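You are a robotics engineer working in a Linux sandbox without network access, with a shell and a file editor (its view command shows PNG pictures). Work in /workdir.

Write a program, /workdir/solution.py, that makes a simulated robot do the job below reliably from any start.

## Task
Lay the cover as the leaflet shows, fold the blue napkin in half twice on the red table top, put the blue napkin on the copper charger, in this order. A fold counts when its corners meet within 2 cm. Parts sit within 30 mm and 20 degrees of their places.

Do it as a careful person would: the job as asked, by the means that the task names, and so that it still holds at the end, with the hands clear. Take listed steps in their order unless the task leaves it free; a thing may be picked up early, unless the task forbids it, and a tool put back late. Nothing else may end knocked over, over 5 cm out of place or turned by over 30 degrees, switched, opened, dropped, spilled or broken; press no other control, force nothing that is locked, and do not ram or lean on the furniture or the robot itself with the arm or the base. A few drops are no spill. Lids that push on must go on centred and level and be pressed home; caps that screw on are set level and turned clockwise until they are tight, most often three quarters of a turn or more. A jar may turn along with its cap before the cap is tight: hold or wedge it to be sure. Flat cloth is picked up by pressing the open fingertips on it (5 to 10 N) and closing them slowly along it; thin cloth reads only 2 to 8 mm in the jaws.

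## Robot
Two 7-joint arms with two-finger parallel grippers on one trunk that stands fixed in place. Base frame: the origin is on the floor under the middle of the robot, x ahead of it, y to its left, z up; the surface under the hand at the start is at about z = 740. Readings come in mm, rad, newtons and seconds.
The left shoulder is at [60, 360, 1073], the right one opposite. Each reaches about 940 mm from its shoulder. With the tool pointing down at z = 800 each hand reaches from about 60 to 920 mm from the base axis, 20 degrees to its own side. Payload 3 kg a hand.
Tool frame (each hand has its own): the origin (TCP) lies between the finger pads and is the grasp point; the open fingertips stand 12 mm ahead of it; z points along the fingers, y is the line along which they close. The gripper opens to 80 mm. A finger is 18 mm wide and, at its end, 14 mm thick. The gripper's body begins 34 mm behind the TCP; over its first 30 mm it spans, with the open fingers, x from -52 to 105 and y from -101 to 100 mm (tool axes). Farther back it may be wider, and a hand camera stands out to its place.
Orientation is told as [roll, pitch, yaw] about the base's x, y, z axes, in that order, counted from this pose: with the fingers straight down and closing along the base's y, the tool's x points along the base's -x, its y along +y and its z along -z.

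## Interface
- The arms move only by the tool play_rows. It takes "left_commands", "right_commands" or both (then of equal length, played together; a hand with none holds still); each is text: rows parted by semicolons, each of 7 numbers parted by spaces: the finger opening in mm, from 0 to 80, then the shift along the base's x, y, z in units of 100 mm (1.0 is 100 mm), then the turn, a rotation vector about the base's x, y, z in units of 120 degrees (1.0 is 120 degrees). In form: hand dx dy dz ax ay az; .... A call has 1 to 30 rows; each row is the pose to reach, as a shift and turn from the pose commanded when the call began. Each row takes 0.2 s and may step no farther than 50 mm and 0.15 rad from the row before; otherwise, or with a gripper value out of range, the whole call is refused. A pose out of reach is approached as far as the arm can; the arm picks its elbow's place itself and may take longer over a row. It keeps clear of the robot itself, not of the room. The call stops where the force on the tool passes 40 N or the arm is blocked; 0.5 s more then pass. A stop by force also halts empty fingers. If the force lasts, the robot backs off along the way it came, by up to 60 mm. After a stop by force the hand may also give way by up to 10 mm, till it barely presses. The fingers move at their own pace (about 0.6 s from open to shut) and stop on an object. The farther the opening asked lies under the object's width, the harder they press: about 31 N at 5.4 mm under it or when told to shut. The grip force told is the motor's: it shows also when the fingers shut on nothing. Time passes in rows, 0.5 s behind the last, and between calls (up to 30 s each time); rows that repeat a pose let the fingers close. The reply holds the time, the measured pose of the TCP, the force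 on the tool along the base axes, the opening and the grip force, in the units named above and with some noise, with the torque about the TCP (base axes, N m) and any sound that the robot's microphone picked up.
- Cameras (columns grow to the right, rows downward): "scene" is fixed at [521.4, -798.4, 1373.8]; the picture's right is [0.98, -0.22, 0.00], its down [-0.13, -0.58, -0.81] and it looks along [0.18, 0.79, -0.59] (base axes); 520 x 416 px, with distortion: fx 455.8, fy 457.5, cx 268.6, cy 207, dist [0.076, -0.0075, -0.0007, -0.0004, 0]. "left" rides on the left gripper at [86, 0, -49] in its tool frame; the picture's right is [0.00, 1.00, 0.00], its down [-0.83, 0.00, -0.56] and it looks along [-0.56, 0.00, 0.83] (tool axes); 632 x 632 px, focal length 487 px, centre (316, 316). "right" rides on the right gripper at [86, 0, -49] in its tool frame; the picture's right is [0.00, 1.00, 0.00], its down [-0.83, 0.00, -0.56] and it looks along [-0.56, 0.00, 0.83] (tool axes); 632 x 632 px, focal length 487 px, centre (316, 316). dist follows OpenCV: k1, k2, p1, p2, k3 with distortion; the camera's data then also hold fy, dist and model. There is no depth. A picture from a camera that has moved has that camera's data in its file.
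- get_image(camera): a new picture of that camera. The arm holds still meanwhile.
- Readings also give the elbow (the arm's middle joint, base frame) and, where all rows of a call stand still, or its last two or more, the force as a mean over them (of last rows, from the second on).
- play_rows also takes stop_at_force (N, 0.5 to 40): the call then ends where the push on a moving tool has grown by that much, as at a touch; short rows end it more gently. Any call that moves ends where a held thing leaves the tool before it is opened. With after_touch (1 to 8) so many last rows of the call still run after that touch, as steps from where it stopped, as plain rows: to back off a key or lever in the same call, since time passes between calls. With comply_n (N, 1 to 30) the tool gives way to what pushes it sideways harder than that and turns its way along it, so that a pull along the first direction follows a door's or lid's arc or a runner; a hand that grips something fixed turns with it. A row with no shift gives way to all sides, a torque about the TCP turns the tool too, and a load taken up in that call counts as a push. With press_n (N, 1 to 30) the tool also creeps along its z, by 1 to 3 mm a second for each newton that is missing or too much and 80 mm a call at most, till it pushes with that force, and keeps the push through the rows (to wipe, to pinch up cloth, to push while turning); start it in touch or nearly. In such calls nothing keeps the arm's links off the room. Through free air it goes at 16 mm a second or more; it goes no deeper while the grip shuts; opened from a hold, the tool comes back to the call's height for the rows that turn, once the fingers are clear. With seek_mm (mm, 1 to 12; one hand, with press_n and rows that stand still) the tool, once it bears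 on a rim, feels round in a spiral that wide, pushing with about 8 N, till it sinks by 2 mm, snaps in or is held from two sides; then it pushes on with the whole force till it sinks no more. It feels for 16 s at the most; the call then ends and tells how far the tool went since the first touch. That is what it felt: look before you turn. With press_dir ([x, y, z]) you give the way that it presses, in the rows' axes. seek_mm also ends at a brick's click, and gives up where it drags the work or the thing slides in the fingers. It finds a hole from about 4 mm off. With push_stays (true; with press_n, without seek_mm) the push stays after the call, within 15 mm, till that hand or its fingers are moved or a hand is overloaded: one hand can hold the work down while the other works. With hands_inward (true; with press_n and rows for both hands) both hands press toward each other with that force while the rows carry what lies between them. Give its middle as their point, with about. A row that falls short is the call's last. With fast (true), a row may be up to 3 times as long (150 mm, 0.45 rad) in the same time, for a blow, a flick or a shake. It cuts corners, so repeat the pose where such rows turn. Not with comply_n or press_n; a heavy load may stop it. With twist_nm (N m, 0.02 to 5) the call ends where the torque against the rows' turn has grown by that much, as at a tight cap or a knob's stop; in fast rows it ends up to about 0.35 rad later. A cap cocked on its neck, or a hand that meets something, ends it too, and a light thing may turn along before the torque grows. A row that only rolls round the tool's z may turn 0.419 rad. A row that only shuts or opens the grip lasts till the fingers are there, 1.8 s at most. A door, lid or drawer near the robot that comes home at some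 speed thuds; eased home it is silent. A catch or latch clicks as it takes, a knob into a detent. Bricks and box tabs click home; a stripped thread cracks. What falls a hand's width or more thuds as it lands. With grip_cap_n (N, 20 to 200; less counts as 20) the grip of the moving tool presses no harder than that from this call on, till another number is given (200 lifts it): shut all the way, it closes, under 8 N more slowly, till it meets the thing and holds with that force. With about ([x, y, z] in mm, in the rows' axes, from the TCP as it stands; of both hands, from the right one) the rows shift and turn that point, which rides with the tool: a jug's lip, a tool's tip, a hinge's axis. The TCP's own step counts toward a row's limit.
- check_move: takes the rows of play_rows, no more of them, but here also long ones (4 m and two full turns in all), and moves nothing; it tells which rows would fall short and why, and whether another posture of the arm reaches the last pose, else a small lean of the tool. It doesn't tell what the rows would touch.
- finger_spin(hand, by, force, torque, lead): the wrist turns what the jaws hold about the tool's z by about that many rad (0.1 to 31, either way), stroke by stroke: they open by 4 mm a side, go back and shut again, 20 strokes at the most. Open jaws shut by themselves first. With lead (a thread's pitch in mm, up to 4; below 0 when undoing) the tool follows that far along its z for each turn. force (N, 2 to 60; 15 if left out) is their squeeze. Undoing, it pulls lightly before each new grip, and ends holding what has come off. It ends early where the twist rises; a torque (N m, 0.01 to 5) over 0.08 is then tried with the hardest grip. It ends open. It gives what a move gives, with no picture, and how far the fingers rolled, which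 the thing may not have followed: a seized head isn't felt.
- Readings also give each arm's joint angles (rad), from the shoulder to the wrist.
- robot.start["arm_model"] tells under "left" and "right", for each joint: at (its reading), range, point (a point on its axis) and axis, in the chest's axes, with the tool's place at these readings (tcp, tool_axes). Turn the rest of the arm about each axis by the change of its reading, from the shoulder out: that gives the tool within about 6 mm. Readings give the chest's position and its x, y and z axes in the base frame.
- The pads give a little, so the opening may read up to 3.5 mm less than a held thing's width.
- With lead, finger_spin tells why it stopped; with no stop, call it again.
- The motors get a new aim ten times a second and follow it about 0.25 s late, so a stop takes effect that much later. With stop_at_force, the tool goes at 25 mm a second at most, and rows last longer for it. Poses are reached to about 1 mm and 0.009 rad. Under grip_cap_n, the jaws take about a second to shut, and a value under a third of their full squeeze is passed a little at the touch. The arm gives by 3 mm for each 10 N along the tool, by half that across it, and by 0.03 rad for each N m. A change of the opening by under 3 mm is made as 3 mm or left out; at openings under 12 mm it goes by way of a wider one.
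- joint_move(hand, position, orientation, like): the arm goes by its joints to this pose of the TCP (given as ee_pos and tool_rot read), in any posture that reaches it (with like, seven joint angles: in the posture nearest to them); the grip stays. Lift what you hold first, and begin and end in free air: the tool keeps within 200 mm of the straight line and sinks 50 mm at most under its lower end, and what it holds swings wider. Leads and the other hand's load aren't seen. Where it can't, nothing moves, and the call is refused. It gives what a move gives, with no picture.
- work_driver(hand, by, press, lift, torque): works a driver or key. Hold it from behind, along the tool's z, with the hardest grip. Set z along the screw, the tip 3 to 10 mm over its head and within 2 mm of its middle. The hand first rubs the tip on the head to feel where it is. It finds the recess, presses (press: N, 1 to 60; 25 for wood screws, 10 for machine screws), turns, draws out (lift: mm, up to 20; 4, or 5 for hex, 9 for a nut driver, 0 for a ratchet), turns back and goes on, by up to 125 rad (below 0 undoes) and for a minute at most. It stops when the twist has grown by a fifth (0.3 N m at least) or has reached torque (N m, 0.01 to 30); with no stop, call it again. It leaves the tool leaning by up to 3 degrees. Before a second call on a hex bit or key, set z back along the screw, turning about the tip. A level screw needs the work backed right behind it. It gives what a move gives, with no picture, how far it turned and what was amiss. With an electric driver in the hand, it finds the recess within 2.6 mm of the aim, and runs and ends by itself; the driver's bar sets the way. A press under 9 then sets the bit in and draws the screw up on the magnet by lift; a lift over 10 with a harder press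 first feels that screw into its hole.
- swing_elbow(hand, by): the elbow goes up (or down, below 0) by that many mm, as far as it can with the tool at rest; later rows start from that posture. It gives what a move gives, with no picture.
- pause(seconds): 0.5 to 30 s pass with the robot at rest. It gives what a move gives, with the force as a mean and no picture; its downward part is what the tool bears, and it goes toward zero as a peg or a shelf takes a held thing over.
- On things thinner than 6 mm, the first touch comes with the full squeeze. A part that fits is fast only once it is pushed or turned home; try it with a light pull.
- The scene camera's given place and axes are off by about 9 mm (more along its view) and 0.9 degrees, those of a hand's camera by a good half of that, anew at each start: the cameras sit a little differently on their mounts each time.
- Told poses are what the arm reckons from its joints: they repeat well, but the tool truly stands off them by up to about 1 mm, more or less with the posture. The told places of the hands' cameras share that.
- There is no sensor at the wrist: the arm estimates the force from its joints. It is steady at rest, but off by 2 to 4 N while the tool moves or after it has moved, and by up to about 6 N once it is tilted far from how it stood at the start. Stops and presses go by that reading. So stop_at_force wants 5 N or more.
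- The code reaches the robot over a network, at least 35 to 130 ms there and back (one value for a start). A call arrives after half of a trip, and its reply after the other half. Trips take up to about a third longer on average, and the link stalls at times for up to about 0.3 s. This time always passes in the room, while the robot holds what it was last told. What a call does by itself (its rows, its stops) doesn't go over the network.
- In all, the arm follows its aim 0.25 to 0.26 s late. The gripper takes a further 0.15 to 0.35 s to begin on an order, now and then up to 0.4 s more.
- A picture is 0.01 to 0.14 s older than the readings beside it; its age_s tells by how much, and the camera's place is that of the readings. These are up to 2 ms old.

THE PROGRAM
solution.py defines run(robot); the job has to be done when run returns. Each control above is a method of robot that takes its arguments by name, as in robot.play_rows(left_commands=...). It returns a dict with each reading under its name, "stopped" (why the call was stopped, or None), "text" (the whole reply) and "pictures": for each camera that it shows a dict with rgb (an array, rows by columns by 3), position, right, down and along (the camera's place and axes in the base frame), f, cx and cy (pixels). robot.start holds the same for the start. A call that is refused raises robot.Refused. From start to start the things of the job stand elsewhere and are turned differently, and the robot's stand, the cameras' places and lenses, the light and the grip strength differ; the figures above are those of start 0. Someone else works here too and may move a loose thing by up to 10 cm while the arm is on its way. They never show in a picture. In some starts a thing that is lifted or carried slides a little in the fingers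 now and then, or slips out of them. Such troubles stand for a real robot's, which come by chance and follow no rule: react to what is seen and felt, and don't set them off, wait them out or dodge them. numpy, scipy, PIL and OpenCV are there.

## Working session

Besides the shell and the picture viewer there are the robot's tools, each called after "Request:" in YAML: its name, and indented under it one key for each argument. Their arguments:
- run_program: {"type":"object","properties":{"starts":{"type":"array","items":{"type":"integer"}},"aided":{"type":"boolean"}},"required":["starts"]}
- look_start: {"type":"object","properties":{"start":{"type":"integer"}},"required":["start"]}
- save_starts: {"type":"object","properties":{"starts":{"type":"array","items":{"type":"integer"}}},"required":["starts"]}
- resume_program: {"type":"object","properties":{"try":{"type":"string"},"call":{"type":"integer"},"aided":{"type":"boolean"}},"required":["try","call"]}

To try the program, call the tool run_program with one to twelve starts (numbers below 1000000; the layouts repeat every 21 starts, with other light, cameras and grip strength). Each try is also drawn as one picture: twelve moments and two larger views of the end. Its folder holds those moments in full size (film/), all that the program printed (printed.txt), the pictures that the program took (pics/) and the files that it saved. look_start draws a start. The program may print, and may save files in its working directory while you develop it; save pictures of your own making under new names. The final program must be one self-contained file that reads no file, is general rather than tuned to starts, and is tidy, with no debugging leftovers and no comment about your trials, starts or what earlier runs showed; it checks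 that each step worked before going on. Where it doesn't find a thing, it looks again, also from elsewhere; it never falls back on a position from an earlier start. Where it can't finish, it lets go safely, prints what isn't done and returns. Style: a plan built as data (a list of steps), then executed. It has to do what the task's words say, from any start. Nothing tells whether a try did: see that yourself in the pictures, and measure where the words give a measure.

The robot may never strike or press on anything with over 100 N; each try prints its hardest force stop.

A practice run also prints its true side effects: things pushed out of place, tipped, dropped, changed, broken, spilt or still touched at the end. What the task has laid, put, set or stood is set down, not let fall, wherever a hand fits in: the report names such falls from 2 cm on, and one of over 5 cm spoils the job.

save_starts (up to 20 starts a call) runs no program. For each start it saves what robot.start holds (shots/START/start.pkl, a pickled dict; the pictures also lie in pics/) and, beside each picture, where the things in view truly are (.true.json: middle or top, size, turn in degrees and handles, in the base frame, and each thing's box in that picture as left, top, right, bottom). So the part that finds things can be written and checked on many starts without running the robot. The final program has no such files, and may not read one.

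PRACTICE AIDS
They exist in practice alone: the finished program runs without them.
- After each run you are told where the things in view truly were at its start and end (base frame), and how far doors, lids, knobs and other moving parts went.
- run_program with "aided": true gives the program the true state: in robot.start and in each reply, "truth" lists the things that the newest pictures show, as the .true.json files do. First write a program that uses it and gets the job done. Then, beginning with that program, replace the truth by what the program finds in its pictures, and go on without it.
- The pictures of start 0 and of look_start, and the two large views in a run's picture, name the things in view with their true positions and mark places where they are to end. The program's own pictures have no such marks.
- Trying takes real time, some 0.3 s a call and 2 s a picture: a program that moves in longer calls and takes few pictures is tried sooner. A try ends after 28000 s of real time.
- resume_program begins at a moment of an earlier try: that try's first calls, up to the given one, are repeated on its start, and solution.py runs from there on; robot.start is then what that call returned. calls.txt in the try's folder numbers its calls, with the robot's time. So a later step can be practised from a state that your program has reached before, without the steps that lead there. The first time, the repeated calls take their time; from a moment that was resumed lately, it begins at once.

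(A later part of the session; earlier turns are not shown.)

Request:
run_program:
  starts: [9013,9014,9015,9016,9017,9018,9019,9020,9021,9023,9024,9029]

```text
start 9013: the program ran to its end; ended at 703 s after 345 calls; force stops 0; side effects: none; picture: runs/096_start9013/film.png
truly, at the start (base frame, mm): dessert fork middle [796.0, 271.0, 746.0], turned -73.0 degrees; dessert spoon middle [718.0, 260.0, 747.0], turned -85.0 degrees; blue shot glass middle [716.0, 117.0, 774.0], turned -95.0 degrees; pink favour box middle [706.0, -463.0, 761.0], turned -112.0 degrees; gold tea light middle [817.0, 105.0, 755.0], turned -66.0 degrees; blue napkin middle [588.0, 220.0, 758.0], its own corners [[619.0, 304.0, 742.0], [673.0, 174.0, 741.0], [638.0, 104.0, 741.0], [505.0, 228.0, 741.0]], 29% lying open; red table top top [810.0, 0.0, 740.0], turned -90.0 degrees; cover charger top [650.0, -170.0, 745.0], turned -90.0 degrees; copper charger middle [650.0, -170.0, 747.0], turned -90.0 degrees; leaflet middle [996.0, -87.0, 873.0], turned -81.0 degrees
truly, at the end (base frame, mm): dessert fork middle [626.0, 14.0, 746.0], turned 0.0 degrees; dessert spoon middle [627.0, -360.0, 747.0], turned 0.0 degrees; blue shot glass middle [797.0, -312.0, 774.0], turned -111.0 degrees; pink favour box middle [805.0, -43.0, 761.0], turned -90.0 degrees; gold tea light middle [843.0, -172.0, 755.0], turned -156.0 degrees; blue napkin middle [650.0, -165.0, 747.0], its own corners [[563.0, -240.0, 747.0], [562.0, -237.0, 747.0], [561.0, -237.0, 751.0], [566.0, -237.0, 750.0]], 26% lying open; red table top top [810.0, 0.0, 740.0], turned -90.0 degrees; cover charger top [648.0, -169.0, 745.0], turned -89.0 degrees
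DONE []

start 9014: the program ran to its end; ended at 775 s after 381 calls; force stops 0; side effects: none; picture: runs/096_start9014/film.png
truly, at the start (base frame, mm): dessert fork middle [852.0, 237.0, 746.0], turned -87.0 degrees; dessert spoon middle [757.0, 200.0, 747.0], turned -102.0 degrees; blue shot glass middle [735.0, 31.0, 774.0], turned -129.0 degrees; pink favour box middle [850.0, -357.0, 761.0], turned -91.0 degrees; gold tea light middle [828.0, 59.0, 755.0], turned -71.0 degrees; blue napkin middle [588.0, 220.0, 758.0], its own corners [[619.0, 304.0, 742.0], [673.0, 174.0, 741.0], [638.0, 104.0, 741.0], [505.0, 228.0, 741.0]], 29% lying open; red table top top [810.0, 0.0, 740.0], turned -90.0 degrees; cover charger top [650.0, -170.0, 745.0], turned -90.0 degrees; copper charger middle [650.0, -170.0, 747.0], turned -90.0 degrees
truly, at the end (base frame, mm): dessert fork middle [628.0, 10.0, 746.0], turned 0.0 degrees; dessert spoon middle [629.0, -361.0, 747.0], turned 0.0 degrees; blue shot glass middle [797.0, -310.0, 774.0], turned -178.0 degrees; pink favour box middle [811.0, -43.0, 761.0], turned 173.0 degrees; gold tea light middle [845.0, -170.0, 755.0], turned -160.0 degrees; blue napkin middle [643.0, -169.0, 747.0], its own corners [[552.0, -238.0, 747.0], [550.0, -233.0, 747.0], [552.0, -234.0, 751.0], [554.0, -237.0, 751.0]], 26% lying open; red table top top [810.0, 0.0, 740.0], turned -90.0 degrees; cover charger top [642.0, -173.0, 745.0], turned -92.0 degrees
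DONE []

start 9015: the program ran to its end; ended at 720 s after 342 calls; force stops 0; side effects: none; picture: runs/096_start9015/film.png
truly, at the start (base frame, mm): dessert fork middle [851.0, 335.0, 746.0], turned -79.0 degrees; dessert spoon middle [769.0, 304.0, 747.0], turned -81.0 degrees; blue shot glass middle [712.0, 153.0, 774.0], turned -67.0 degrees; pink favour box middle [817.0, -428.0, 761.0], turned -48.0 degrees; gold tea light middle [795.0, 77.0, 755.0], turned -83.0 degrees; blue napkin middle [588.0, 220.0, 758.0], its own corners [[619.0, 305.0, 742.0], [673.0, 174.0, 741.0], [638.0, 104.0, 741.0], [505.0, 228.0, 741.0]], 29% lying open; red table top top [810.0, 0.0, 740.0], turned -90.0 degrees; cover charger top [650.0, -170.0, 745.0], turned -90.0 degrees; copper charger middle [650.0, -170.0, 747.0], turned -90.0 degrees
truly, at the end (base frame, mm): dessert fork middle [629.0, 13.0, 746.0], turned 0.0 degrees; dessert spoon middle [628.0, -358.0, 747.0], turned 0.0 degrees; blue shot glass middle [798.0, -310.0, 774.0], turned -68.0 degrees; pink favour box middle [806.0, -42.0, 761.0], turned -91.0 degrees; gold tea light middle [843.0, -171.0, 755.0], turned -113.0 degrees; blue napkin middle [647.0, -164.0, 747.0], its own corners [[559.0, -239.0, 748.0], [558.0, -236.0, 747.0], [560.0, -235.0, 750.0], [563.0, -237.0, 750.0]], 26% lying open; cover charger top [645.0, -168.0, 745.0], turned -89.0 degrees
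DONE []

start 9016: the program ran to its end; ended at 792 s after 368 calls; force stops 1, the hardest at 40 N; side effects: none; picture: runs/096_start9016/film.png
truly, at the start (base frame, mm): dessert fork middle [856.0, 373.0, 746.0], turned -95.0 degrees; dessert spoon middle [741.0, 402.0, 747.0], turned -103.0 degrees; blue shot glass middle [840.0, 228.0, 774.0], turned -97.0 degrees; pink favour box middle [871.0, -311.0, 761.0], turned -49.0 degrees; gold tea light middle [731.0, 201.0, 755.0], turned -123.0 degrees; blue napkin middle [588.0, 320.0, 758.0], its own corners [[619.0, 404.0, 742.0], [673.0, 274.0, 741.0], [638.0, 204.0, 741.0], [505.0, 328.0, 741.0]], 29% lying open; red table top top [810.0, 100.0, 740.0], turned -90.0 degrees; cover charger top [650.0, -70.0, 745.0], turned -90.0 degrees; copper charger middle [650.0, -70.0, 747.0], turned -90.0 degrees
truly, at the end (base frame, mm): dessert fork middle [631.0, 113.0, 746.0], turned 0.0 degrees; dessert spoon middle [627.0, -261.0, 747.0], turned -1.0 degrees; blue shot glass middle [798.0, -211.0, 774.0], turned -173.0 degrees; pink favour box middle [808.0, 58.0, 761.0], turned 0.0 degrees; gold tea light middle [843.0, -72.0, 755.0], turned 146.0 degrees; blue napkin middle [650.0, -66.0, 747.0], its own corners [[563.0, -138.0, 748.0], [562.0, -139.0, 747.0], [561.0, -138.0, 750.0], [567.0, -138.0, 750.0]], 26% lying open; red table top top [810.0, 100.0, 740.0], turned -90.0 degrees; cover charger top [649.0, -70.0, 745.0], turned -90.0 degrees
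DONE []

start 9017: the program ran to its end; ended at 759 s after 368 calls; force stops 0; side effects: none; picture: runs/096_start9017/film.png
truly, at the start (base frame, mm): dessert fork middle [826.0, 331.0, 746.0], turned -89.0 degrees; dessert spoon middle [746.0, 268.0, 747.0], turned -106.0 degrees; blue shot glass middle [713.0, 27.0, 774.0], turned -128.0 degrees; pink favour box middle [733.0, -426.0, 761.0], turned -62.0 degrees; gold tea light middle [781.0, 112.0, 755.0], turned -70.0 degrees; blue napkin middle [588.0, 220.0, 758.0], its own corners [[619.0, 304.0, 742.0], [673.0, 174.0, 741.0], [638.0, 104.0, 741.0], [505.0, 228.0, 741.0]], 29% lying open; red table top top [810.0, 0.0, 740.0], turned -90.0 degrees; cover charger top [650.0, -170.0, 745.0], turned -90.0 degrees; copper charger middle [650.0, -170.0, 747.0], turned -90.0 degrees
truly, at the end (base frame, mm): dessert fork middle [624.0, 14.0, 746.0], turned 0.0 degrees; dessert spoon middle [627.0, -364.0, 747.0], turned 0.0 degrees; blue shot glass middle [798.0, -310.0, 774.0], turned -144.0 degrees; pink favour box middle [810.0, -41.0, 761.0], turned 180.0 degrees; gold tea light middle [842.0, -170.0, 755.0], turned -101.0 degrees; blue napkin middle [641.0, -160.0, 747.0], its own corners [[559.0, -241.0, 748.0], [559.0, -238.0, 747.0], [556.0, -235.0, 750.0], [561.0, -236.0, 750.0]], 26% lying open; red table top top [810.0, 0.0, 740.0], turned -90.0 degrees; cover charger top [640.0, -166.0, 745.0], turned -87.0 degrees
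DONE ['1@124 no way to bring the fork to its place']

start 9018: the program ran to its end; ended at 730 s after 348 calls; force stops 0; side effects: none; picture: runs/096_start9018/film.png
truly, at the start (base frame, mm): dessert fork middle [775.0, 347.0, 746.0], turned -97.0 degrees; dessert spoon middle [709.0, 324.0, 747.0], turned -91.0 degrees; blue shot glass middle [752.0, 76.0, 774.0], turned -93.0 degrees; pink favour box middle [811.0, -431.0, 761.0], turned -98.0 degrees; gold tea light middle [834.0, 27.0, 755.0], turned -100.0 degrees; blue napkin middle [588.0, 220.0, 758.0], its own corners [[619.0, 305.0, 742.0], [673.0, 174.0, 741.0], [638.0, 104.0, 741.0], [505.0, 228.0, 741.0]], 29% lying open; red table top top [810.0, 0.0, 740.0], turned -90.0 degrees; cover charger top [650.0, -170.0, 745.0], turned -90.0 degrees; copper charger middle [650.0, -170.0, 747.0], turned -90.0 degrees
truly, at the end (base frame, mm): dessert fork middle [630.0, 15.0, 746.0], turned 0.0 degrees; dessert spoon middle [628.0, -363.0, 747.0], turned -1.0 degrees; blue shot glass middle [796.0, -310.0, 774.0], turned -109.0 degrees; pink favour box middle [808.0, -41.0, 761.0], turned -180.0 degrees; blue napkin middle [643.0, -162.0, 747.0], its own corners [[561.0, -243.0, 747.0], [560.0, -239.0, 747.0], [558.0, -234.0, 750.0], [562.0, -237.0, 751.0]], 26% lying open; cover charger top [643.0, -167.0, 745.0], turned -88.0 degrees
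DONE []

start 9019: the program ran to its end; ended at 310 s after 140 calls; force stops 0; side effects: none; picture: runs/096_start9019/film.png
truly, at the start (base frame, mm): dessert fork middle [872.0, 289.0, 746.0], turned -83.0 degrees; dessert spoon middle [760.0, 275.0, 747.0], turned -99.0 degrees; blue shot glass middle [713.0, 52.0, 774.0], turned -63.0 degrees; pink favour box middle [866.0, -406.0, 761.0], turned -70.0 degrees; gold tea light middle [797.0, 52.0, 755.0], turned -92.0 degrees; blue napkin middle [588.0, 220.0, 758.0], its own corners [[619.0, 305.0, 742.0], [673.0, 174.0, 741.0], [638.0, 104.0, 741.0], [505.0, 228.0, 741.0]], 29% lying open; red table top top [810.0, 0.0, 740.0], turned -90.0 degrees; cover charger top [650.0, -170.0, 745.0], turned -90.0 degrees; copper charger middle [650.0, -170.0, 747.0], turned -90.0 degrees; leaflet middle [1000.0, -80.0, 873.0], turned -99.0 degrees
truly, at the end (base frame, mm): dessert fork middle [630.0, 9.0, 746.0], turned 0.0 degrees; dessert spoon middle [533.0, 124.0, 747.0], turned 3.0 degrees; blue shot glass middle [713.0, 52.0, 774.0], turned -63.0 degrees; pink favour box middle [866.0, -406.0, 761.0], turned -70.0 degrees; gold tea light middle [797.0, 52.0, 755.0], turned -92.0 degrees; blue napkin middle [587.0, 220.0, 757.0], its own corners [[619.0, 305.0, 742.0], [673.0, 174.0, 741.0], [638.0, 105.0, 741.0], [505.0, 228.0, 741.0]], 29% lying open; red table top top [810.0, 0.0, 740.0], turned -90.0 degrees; cover charger top [650.0, -170.0, 745.0], turned -90.0 degrees; copper charger middle [650.0, -170.0, 747.0], turned -90.0 degrees; leaflet middle [1000.0, -80.0, 873.0], turned -99.0 degrees
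UNDONE ['2@260 no way to bring the spoon to its place', '2@309 no way to bring the spoon to its place']

start 9020: the program ran to its end; ended at 694 s after 336 calls; force stops 0; side effects: none; picture: runs/096_start9020/film.png
truly, at the start (base frame, mm): dessert fork middle [902.0, 306.0, 746.0], turned -121.0 degrees; dessert spoon middle [773.0, 303.0, 747.0], turned -95.0 degrees; blue shot glass middle [764.0, 153.0, 774.0], turned -60.0 degrees; pink favour box middle [729.0, -399.0, 761.0], turned -93.0 degrees; gold tea light middle [748.0, 47.0, 755.0], turned -88.0 degrees; blue napkin middle [588.0, 220.0, 758.0], its own corners [[619.0, 304.0, 742.0], [673.0, 174.0, 741.0], [638.0, 104.0, 741.0], [505.0, 228.0, 741.0]], 29% lying open; red table top top [810.0, 0.0, 740.0], turned -90.0 degrees; cover charger top [650.0, -170.0, 745.0], turned -90.0 degrees; copper charger middle [650.0, -170.0, 747.0], turned -90.0 degrees
truly, at the end (base frame, mm): dessert fork middle [628.0, 13.0, 746.0], turned 0.0 degrees; dessert spoon middle [627.0, -359.0, 747.0], turned 0.0 degrees; blue shot glass middle [797.0, -311.0, 774.0], turned -76.0 degrees; pink favour box middle [807.0, -41.0, 761.0], turned -90.0 degrees; gold tea light middle [842.0, -171.0, 755.0], turned -88.0 degrees; blue napkin middle [647.0, -161.0, 747.0], its own corners [[566.0, -242.0, 747.0], [564.0, -240.0, 747.0], [562.0, -235.0, 750.0], [568.0, -238.0, 751.0]], 25% lying open; red table top top [810.0, 0.0, 740.0], turned -90.0 degrees; cover charger top [645.0, -166.0, 745.0], turned -88.0 degrees
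DONE []

start 9021: the program ran to its end; ended at 715 s after 340 calls; force stops 0; side effects: none; picture: runs/096_start9021/film.png
truly, at the start (base frame, mm): dessert fork middle [841.0, 216.0, 746.0], turned -107.0 degrees; dessert spoon middle [721.0, 243.0, 747.0], turned -83.0 degrees; blue shot glass middle [703.0, 57.0, 774.0], turned -76.0 degrees; pink favour box middle [738.0, -407.0, 761.0], turned -91.0 degrees; gold tea light middle [803.0, 58.0, 755.0], turned -71.0 degrees; blue napkin middle [588.0, 220.0, 758.0], its own corners [[619.0, 305.0, 742.0], [673.0, 174.0, 741.0], [638.0, 104.0, 741.0], [505.0, 228.0, 741.0]], 29% lying open; red table top top [810.0, 0.0, 740.0], turned -90.0 degrees; cover charger top [650.0, -170.0, 745.0], turned -90.0 degrees; copper charger middle [650.0, -170.0, 747.0], turned -90.0 degrees
truly, at the end (base frame, mm): dessert fork middle [627.0, 13.0, 746.0], turned 0.0 degrees; dessert spoon middle [625.0, -362.0, 747.0], turned 0.0 degrees; blue shot glass middle [798.0, -309.0, 774.0], turned -107.0 degrees; pink favour box middle [810.0, -41.0, 761.0], turned -180.0 degrees; gold tea light middle [841.0, -167.0, 755.0], turned -100.0 degrees; blue napkin middle [651.0, -166.0, 748.0], its own corners [[566.0, -241.0, 747.0], [560.0, -235.0, 747.0], [560.0, -235.0, 750.0], [567.0, -237.0, 751.0]], 26% lying open; cover charger top [650.0, -170.0, 745.0], turned -90.0 degrees
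DONE []

start 9023: the program ran to its end; ended at 1074 s after 487 calls; force stops 0; side effects: none; picture: runs/096_start9023/film.png
truly, at the start (base frame, mm): dessert fork middle [823.0, 237.0, 746.0], turned -71.0 degrees; dessert spoon middle [727.0, 195.0, 747.0], turned -85.0 degrees; blue shot glass middle [734.0, 9.0, 774.0], turned -78.0 degrees; pink favour box middle [896.0, -381.0, 761.0], turned -64.0 degrees; gold tea light middle [732.0, -69.0, 755.0], turned -70.0 degrees; blue napkin middle [588.0, 120.0, 758.0], its own corners [[619.0, 204.0, 742.0], [673.0, 74.0, 741.0], [638.0, 4.0, 741.0], [505.0, 128.0, 741.0]], 29% lying open; red table top top [810.0, -100.0, 740.0], turned -90.0 degrees; cover charger top [650.0, -270.0, 745.0], turned -90.0 degrees; copper charger middle [650.0, -270.0, 747.0], turned -90.0 degrees
truly, at the end (base frame, mm): dessert fork middle [625.0, -87.0, 746.0], turned 0.0 degrees; dessert spoon middle [629.0, -459.0, 747.0], turned 0.0 degrees; blue shot glass middle [797.0, -409.0, 774.0], turned -108.0 degrees; pink favour box middle [802.0, -139.0, 761.0], turned -90.0 degrees; gold tea light middle [841.0, -269.0, 755.0], turned -130.0 degrees; blue napkin middle [653.0, 125.0, 743.0], its own corners [[757.0, -47.0, 745.0], [744.0, 274.0, 742.0], [484.0, 284.0, 741.0], [543.0, -32.0, 741.0]], 73% lying open; red table top top [810.0, -100.0, 740.0], turned -90.0 degrees; cover charger top [650.0, -270.0, 745.0], turned -90.0 degrees; copper charger middle [650.0, -270.0, 747.0], turned -90.0 degrees
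UNDONE ["9@605 the napkin's top layers do not lie flat", '6@841 the napkin does not unfold', '6@1068 the napkin does not lie open']

start 9024: the program ran to its end; ended at 779 s after 356 calls; force stops 0; side effects: none; picture: runs/096_start9024/film.png
truly, at the start (base frame, mm): dessert fork middle [820.0, 270.0, 746.0], turned -93.0 degrees; dessert spoon middle [899.0, 374.0, 747.0], turned -91.0 degrees; blue shot glass middle [742.0, 152.0, 774.0], turned -56.0 degrees; pink favour box middle [687.0, -308.0, 761.0], turned -95.0 degrees; gold tea light middle [821.0, 135.0, 755.0], turned -104.0 degrees; blue napkin middle [588.0, 320.0, 758.0], its own corners [[619.0, 404.0, 742.0], [673.0, 274.0, 741.0], [638.0, 204.0, 741.0], [505.0, 328.0, 741.0]], 29% lying open; red table top top [810.0, 100.0, 740.0], turned -90.0 degrees; cover charger top [650.0, -70.0, 745.0], turned -90.0 degrees; copper charger middle [650.0, -70.0, 747.0], turned -90.0 degrees
truly, at the end (base frame, mm): dessert fork middle [629.0, 114.0, 746.0], turned 0.0 degrees; dessert spoon middle [629.0, -259.0, 747.0], turned 0.0 degrees; blue shot glass middle [798.0, -211.0, 774.0], turned -88.0 degrees; pink favour box middle [808.0, 56.0, 761.0], turned 0.0 degrees; gold tea light middle [845.0, -73.0, 755.0], turned -45.0 degrees; blue napkin middle [647.0, -65.0, 747.0], its own corners [[561.0, -140.0, 748.0], [561.0, -138.0, 746.0], [559.0, -136.0, 751.0], [563.0, -138.0, 750.0]], 26% lying open; red table top top [810.0, 100.0, 740.0], turned -90.0 degrees; cover charger top [645.0, -69.0, 745.0], turned -89.0 degrees
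DONE []

start 9029: the program ran to its end; ended at 727 s after 350 calls; force stops 0; side effects: none; picture: runs/096_start9029/film.png
truly, at the start (base frame, mm): dessert fork middle [919.0, 310.0, 746.0], turned -71.0 degrees; dessert spoon middle [759.0, 305.0, 747.0], turned -84.0 degrees; blue shot glass middle [730.0, 100.0, 774.0], turned -95.0 degrees; pink favour box middle [806.0, -433.0, 761.0], turned -113.0 degrees; gold tea light middle [809.0, 76.0, 755.0], turned -112.0 degrees; blue napkin middle [588.0, 220.0, 758.0], its own corners [[619.0, 305.0, 742.0], [673.0, 174.0, 741.0], [638.0, 104.0, 741.0], [505.0, 228.0, 741.0]], 29% lying open; red table top top [810.0, 0.0, 740.0], turned -90.0 degrees; cover charger top [650.0, -170.0, 745.0], turned -90.0 degrees; copper charger middle [650.0, -170.0, 747.0], turned -90.0 degrees
truly, at the end (base frame, mm): dessert fork middle [628.0, 14.0, 746.0], turned 0.0 degrees; dessert spoon middle [628.0, -363.0, 747.0], turned 0.0 degrees; blue shot glass middle [796.0, -311.0, 774.0], turned -112.0 degrees; pink favour box middle [806.0, -42.0, 761.0], turned -180.0 degrees; gold tea light middle [842.0, -171.0, 755.0], turned 128.0 degrees; blue napkin middle [645.0, -164.0, 747.0], its own corners [[559.0, -241.0, 748.0], [558.0, -238.0, 747.0], [557.0, -234.0, 750.0], [562.0, -239.0, 750.0]], 26% lying open; red table top top [810.0, 0.0, 740.0], turned -90.0 degrees; cover charger top [645.0, -168.0, 745.0], turned -88.0 degrees
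DONE []
```

```bash
cd /workdir; ls dev; wc -l dev/p*.py; cat runs/096_start9019/printed.txt | tail -60; cat runs/096_start9019/log.txt | tail -120
```

```text
aid.py
base.py
data.py
e1.py
e10.py
e11.py
e12.py
e13.py
e14.py
e15.py
e16.py
e17.py
e18.py
e19.py
e2.py
e20.py
e21.py
e22.py
e23.py
e24.py
e25.py
e3.py
e4.py
e5.py
e6.py
e7.py
e8.py
e9.py
full.py
h.py
mont.py
p1_motion.py
p2_view.py
p3_old.py
p3_parts.py
p4_table.py
p5_cell.py
p6_cover.py
p7_cloth.py
p7_old.py
p8_napkin.py
p9_job.py
spy.py
   226 dev/p1_motion.py
   162 dev/p2_view.py
   177 dev/p3_old.py
   247 dev/p3_parts.py
   370 dev/p4_table.py
   190 dev/p5_cell.py
   217 dev/p6_cover.py
   174 dev/p7_cloth.py
    62 dev/p7_old.py
   594 dev/p8_napkin.py
    61 dev/p9_job.py
  2480 total
UNDONE ['2@260 no way to bring the spoon to its place', '2@309 no way to bring the spoon to its place']
== 0 look the table over  call 0 T 0
== 1 lay the fork  call 39 T 62
  75 fork left c138 [872, 284, -82]->[630, 14, 0] lift [18, 17, 32, 46, 85, 86, 86]
== 2 lay the spoon  call 57 T 104
  121 spoon left c59 [761, 273, -98]->[590, 60, 0] lift [26, 58, 58, 58, 58, 58, 58]
  156 spoon right c62 [594, 64, 0]->[630, -359, 0] lift [86, 32, 33, 33, 33, 33, 33, 33, 35]
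moving the spoon: it is not in the fingers
lay the spoon: no way to bring the spoon to its place
== 2 lay the spoon  call 120 T 260
lay the spoon: no way to bring the spoon to its place
```

```bash
cd /workdir; cat dev/p6_cover.py
```

```text
# ---------------------------------------------------------------- laying the cover

# The leaflet's steps in their order: each part's place ahead of and left of the charger's middle.
COVER = {"fork": (-20, 184), "spoon": (-20, -189), "glass": (149, -140),
         "favour box": (159, 129), "tea light": (194, 0)}
PLACE_WITHIN, TURN_WITHIN = 11.0, 7.0
HOVER = 65.0
CARRY_LOW = 18.0
CARRY_STEP = 11.0       # mm a row for parts that would topple if they slipped out at speed
# Detours of a carried part: how far it is drawn toward the robot at the start, the middle and the end of its way.
DETOURS = ((0, 0, 0), (0, 40, 0), (0, -40, 0), (0, 90, 0), (0, -80, 0), (50, 0, 0), (-40, 0, 0), (70, 70, 70), (130, 130, 130))


def sag(name):
    """So much lower a part may come to hang as it slides in the fingers."""
    return PARTS[name].height - (PARTS[name].grip_z - TOUCH_Z)


class Cover:
    """Brings the loose parts to their places round the charger."""

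    def __init__(self, place):
        self.place, self.arms, self.table = place, place.arms, place.table
        self.doubted = {}

    def goals(self):
        return {name: Spot(self.table.from_charger(*at), self.table.ahead) for name, at in COVER.items()}

    def in_place(self, name, slack=1.0):
        spot, goal, symmetry = self.table.spots[name], self.goals()[name], PARTS[name].symmetry
        turn = abs(wrap(spot.yaw - goal.yaw, symmetry)) if symmetry else 0.0
        return length(spot.xy - goal.xy) <= slack * PLACE_WITHIN and turn <= slack * TURN_WITHIN

    def inspect(self, name, hand=None, near=None):
        """Looks closely at a part, and for it if it is not where it was."""
        near = self.table.spots[name].xy if near is None and name in self.table.spots else near
        if near is None:
            near = self.place.hint()
        for distance, swing in ((310, 0), (350, 50), (350, -50)):
            view = self.place.look_at(near, distance, hand, swing, pitches=(10, 0, 20, -12, -22))
            if view and name in self.place.take_stock(view):
                if length(self.table.spots[name].xy - near) < 40:
                    return
                near = self.table.spots[name].xy
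        if not self.make_out(name, near):
            self.place.search(name, near)

    def make_out(self, name, near):
        """Looks from all sides at a part that may have been dropped, and stands it up if it has fallen over;
        returns whether it can now be taken. From a slant, the tea light looks the same standing or lying."""
        for _ in range(4):
            views = [view for swing in (0, 80, -80, 180) for view in [self.place.look_at(near, 380, swing=swing)] if view]
            upright = [self.table.spots[name].xy for view in views if name in self.place.take_stock(view)]
            if any(length(a - b) < 6 for a, b in itertools.combinations(upright, 2)) and not (
                    name in ROUND and surely_fallen(views, name, self.table)):
                return True
            self.table.spots.pop(name, None)
            fallen = fit_round(views, name, self.table, fallen=True) if name in ROUND else None
            if fallen is None:
                leaning = find_leaning(views, name, self.table)
                self.table.spots.update({name: leaning} if leaning else {})
                return leaning is not None
            near = self.stand_up(name, fallen)
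        return False

    def stand_up(self, name, fallen):
        """Stands a fallen part up; returns where it is to be looked for afterwards."""
        for transfer in Planner(self.table).rightings(name, fallen):
            hand, ends = transfer.hand, [transfer.pick.pose, transfer.place.pose]
            room = path_headroom(self.table.heights(10.0), hand_points(80.0), ends)
            way = [raised(p, max(35.0, PARTS[name].height / 2 + 10 - room)) for p in ends]
            self.place.travel(hand, raised(ends[0], HOVER), transfer.pick.opening)
            if self.arms.can_play({hand: [ends[0], *np.linspace(*way, 24), ends[1]]}):
                self.carry(name, transfer, way)
                return self.arms.aim[hand][:2]
        raise Trouble("the %s lies on its side where no hand can stand it up" % name)

    def lay(self, name):
        """Brings a part to its place, after any earlier one that has left its own."""
        order = list(COVER)
        self.place.review()
        looked, moves = set(), 0
        for _ in range(40):
            for missing in [n for n in order if n not in self.table.spots]:
                self.inspect(missing)
            due = next((n for n in order[:order.index(name)] if not self.in_place(n, slack=2.0)), name)
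            if due == name and self.in_place(name, slack=1.0 if moves < 5 else 2.0):
                return
            mover, transfer = Planner(self.table).next_move(due, self.goals(), order[order.index(due) + 1:])
            if mover is None:
                for other in order:
                    self.inspect(other)
                raise Trouble("no way to bring the %s to its place" % due)
            near = self.table.spots[mover].xy
            if (mover, transfer.hand) in looked:
                looked, moves = set(), moves + 1
                near = (self.pull if isinstance(transfer, Pull) else self.transfer)(mover, transfer)
            self.inspect(mover, transfer.hand, near)
            looked.add((mover, transfer.hand))
        raise Trouble("the %s does not stay in its place" % name)

    def check(self):
        """Looks at the laid cover, and lays again what has left its place."""
        found = self.place.review()
        for name in COVER:
            if name not in found or not self.in_place(name, slack=1.5):
                self.inspect(name)
            if not self.in_place(name, slack=1.8):
                self.lay(name)

    def release(self):
        """Sets down whatever part is held, where it is."""
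        for hand in HANDS:
            if self.arms.opening[hand] == 0 and self.arms.width(hand) > 2.0:
                self.set_down(hand, at_height(self.arms.aim[hand], TOUCH_Z))
                self.arms.grip(hand, min(80.0, self.arms.width(hand) + 14))
                self.arms.move(hand, raised(self.arms.aim[hand], HOVER), step=25.0)

    def has_moved(self, hand, name):
        """Whether the view from over a part fails to show it, unless a closer look has just refuted such a doubt."""
        spot, doubted = self.table.spots[name], self.doubted.pop(name, math.inf)
        if length(doubted - spot.xy) > 10 and not still_there(self.place.view(hand), name, spot):
            self.doubted[name] = spot.xy
        return name in self.doubted

    def pull(self, name, pull):
        """Draws cutlery nearer; returns where it is to be looked for afterwards."""
        hand, start = pull.hand, self.table.spots[name]
        self.place.travel(hand, raised(pull.start, HOVER))
        if self.has_moved(hand, name):
            return start.xy
        self.arms.grip(hand, 0.0)
        self.arms.move(hand, raised(pull.start, 22.0), step=15.0, stop_at_force=7.0)
        self.arms.move(hand, raised(pull.start, -2.0), step=3.0, stop_at_force=5.0)
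        if self.arms.measured(hand)[2] < pull.start[2] + PARTS[name].height:
            self.arms.move(hand, at_height(pull.end, self.arms.aim[hand][2]), step=5.0, press_n=4.0, press_dir=[0, 0, -1])
        self.arms.move(hand, raised(self.arms.aim[hand], HOVER), step=15.0)
        return start.xy + self.arms.aim[hand][:2] - pull.start[:2]

    def transfer(self, name, transfer):
        """One pick and place; returns where the part is to be looked for afterwards."""
        hand, start = transfer.hand, self.table.spots[name]
        way = self.carrying_way(name, transfer)
        self.place.travel(hand, raised(transfer.pick.pose, HOVER), transfer.pick.opening)
        if self.has_moved(hand, name):
            return start.xy
        placed_well, end = self.carry(name, transfer, way), self.arms.aim[hand][:2]
        if not placed_well and name in ROUND and self.make_out(name, end):
            return self.table.spots[name].xy
        return end

    def carry(self, name, transfer, way):
        """Takes the part under the hand along that way and sets it down; returns whether all went well."""
        hand, went_well = transfer.hand, False
        try:
            self.pick(hand, name, transfer.pick.pose)
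            self.place.go(hand, way[0], step=20.0)
            self.check_hold(hand, name)
            self.place.go(hand, *way[1:], step=CARRY_STEP if PARTS[name].height > 20 else 45.0)
            self.check_hold(hand, name)
            if self.set_down(hand, transfer.place.pose) > sag(name) + 3.0:
                self.place.go(hand, *way[::-1])
                raise Trouble("something is in the way at its place")
            self.table.spots[name], went_well = transfer.goal, True
        except Trouble as trouble:
            print("moving the %s: %s" % (name, trouble))
            self.table.spots.pop(name, None)
            self.arms.grip(hand, self.arms.opening[hand], rows=6)       # jaws that have lost it take a while to shut
            if self.holds(hand, name):
                self.set_down(hand, at_height(self.arms.aim[hand], transfer.place.pose[2]))
        self.arms.grip(hand, min(80.0, max(transfer.place.opening, self.arms.width(hand))))
        here = self.arms.aim[hand]
        self.arms.move(hand, at_height(here, max(here[2], PARTS[name].grip_z + HOVER)), step=25.0)
        return went_well

    def holds(self, hand, name):
        return self.arms.opening[hand] == 0 and self.arms.width(hand) > 0.4 * PARTS[name].width

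    def check_hold(self, hand, name):
        if not self.holds(hand, name):
            raise Trouble("it is not in the fingers")

    def pick(self, hand, name, p):
        self.arms.move(hand, p, step=5.0, stop_at_force=7.0)
        if self.arms.measured(hand)[2] > p[2] + 3.0:
            raise Trouble("the fingers met something on the way down")
        self.arms.grip(hand, 0.0)
        self.check_hold(hand, name)

    def set_down(self, hand, p):
        """Lowers the held part till it stands; returns how far above p that is."""
        for force in (6.0, 9.0):
            self.arms.move(hand, raised(p, -2.0), step=5.0, stop_at_force=force)
            if self.arms.measured(hand)[2] < p[2] + 3.0:
                break
        return self.arms.measured(hand)[2] - p[2]

    def carrying_way(self, name, transfer):
        """A path that keeps the part as low as the things on its way allow, so that it could not fall far."""
        hand, pick, place = transfer.hand, transfer.pick.pose, transfer.place.pose
        foot = with_z(placed(dense(PARTS[name].outline), self.table.spots[name]), TABLE_Z)
        load, gripper = (foot - pick[:3]) @ tool_axes(pick), hand_points(PARTS[name].width)
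        under_hand = self.table.heights(8.0, without=(name,), cloth_height=50.0)
        under_load = self.table.heights(12.0, without=(name,), cloth_height=42.0 - sag(name))
        under_load += sag(name) * (under_load > 0)
        options = []
        for detour in DETOURS:
            bends = np.linspace(pick, place, 3) - np.outer(detour, (1, 0, 0, 0, 0, 0))
            if self.table.on_top(bends[np.flatnonzero(detour), :2], 50).all():
                line = drawn_in(hand, [pick, *bends, place], leg=20.0)
                lifts = [max(CARRY_LOW, 10 - headroom(under_hand, carried(gripper, p)),
                             4 - headroom(under_load, carried(load, p))) for p in line]
                lifts = ndimage.grey_closing(ndimage.maximum_filter1d(lifts, 3), 4, mode="nearest")
                options.append(((lifts ** 2).sum(), [raised(p, lift) for p, lift in zip(line, lifts)]))
        return min(options, key=lambda option: option[0])[1]
```

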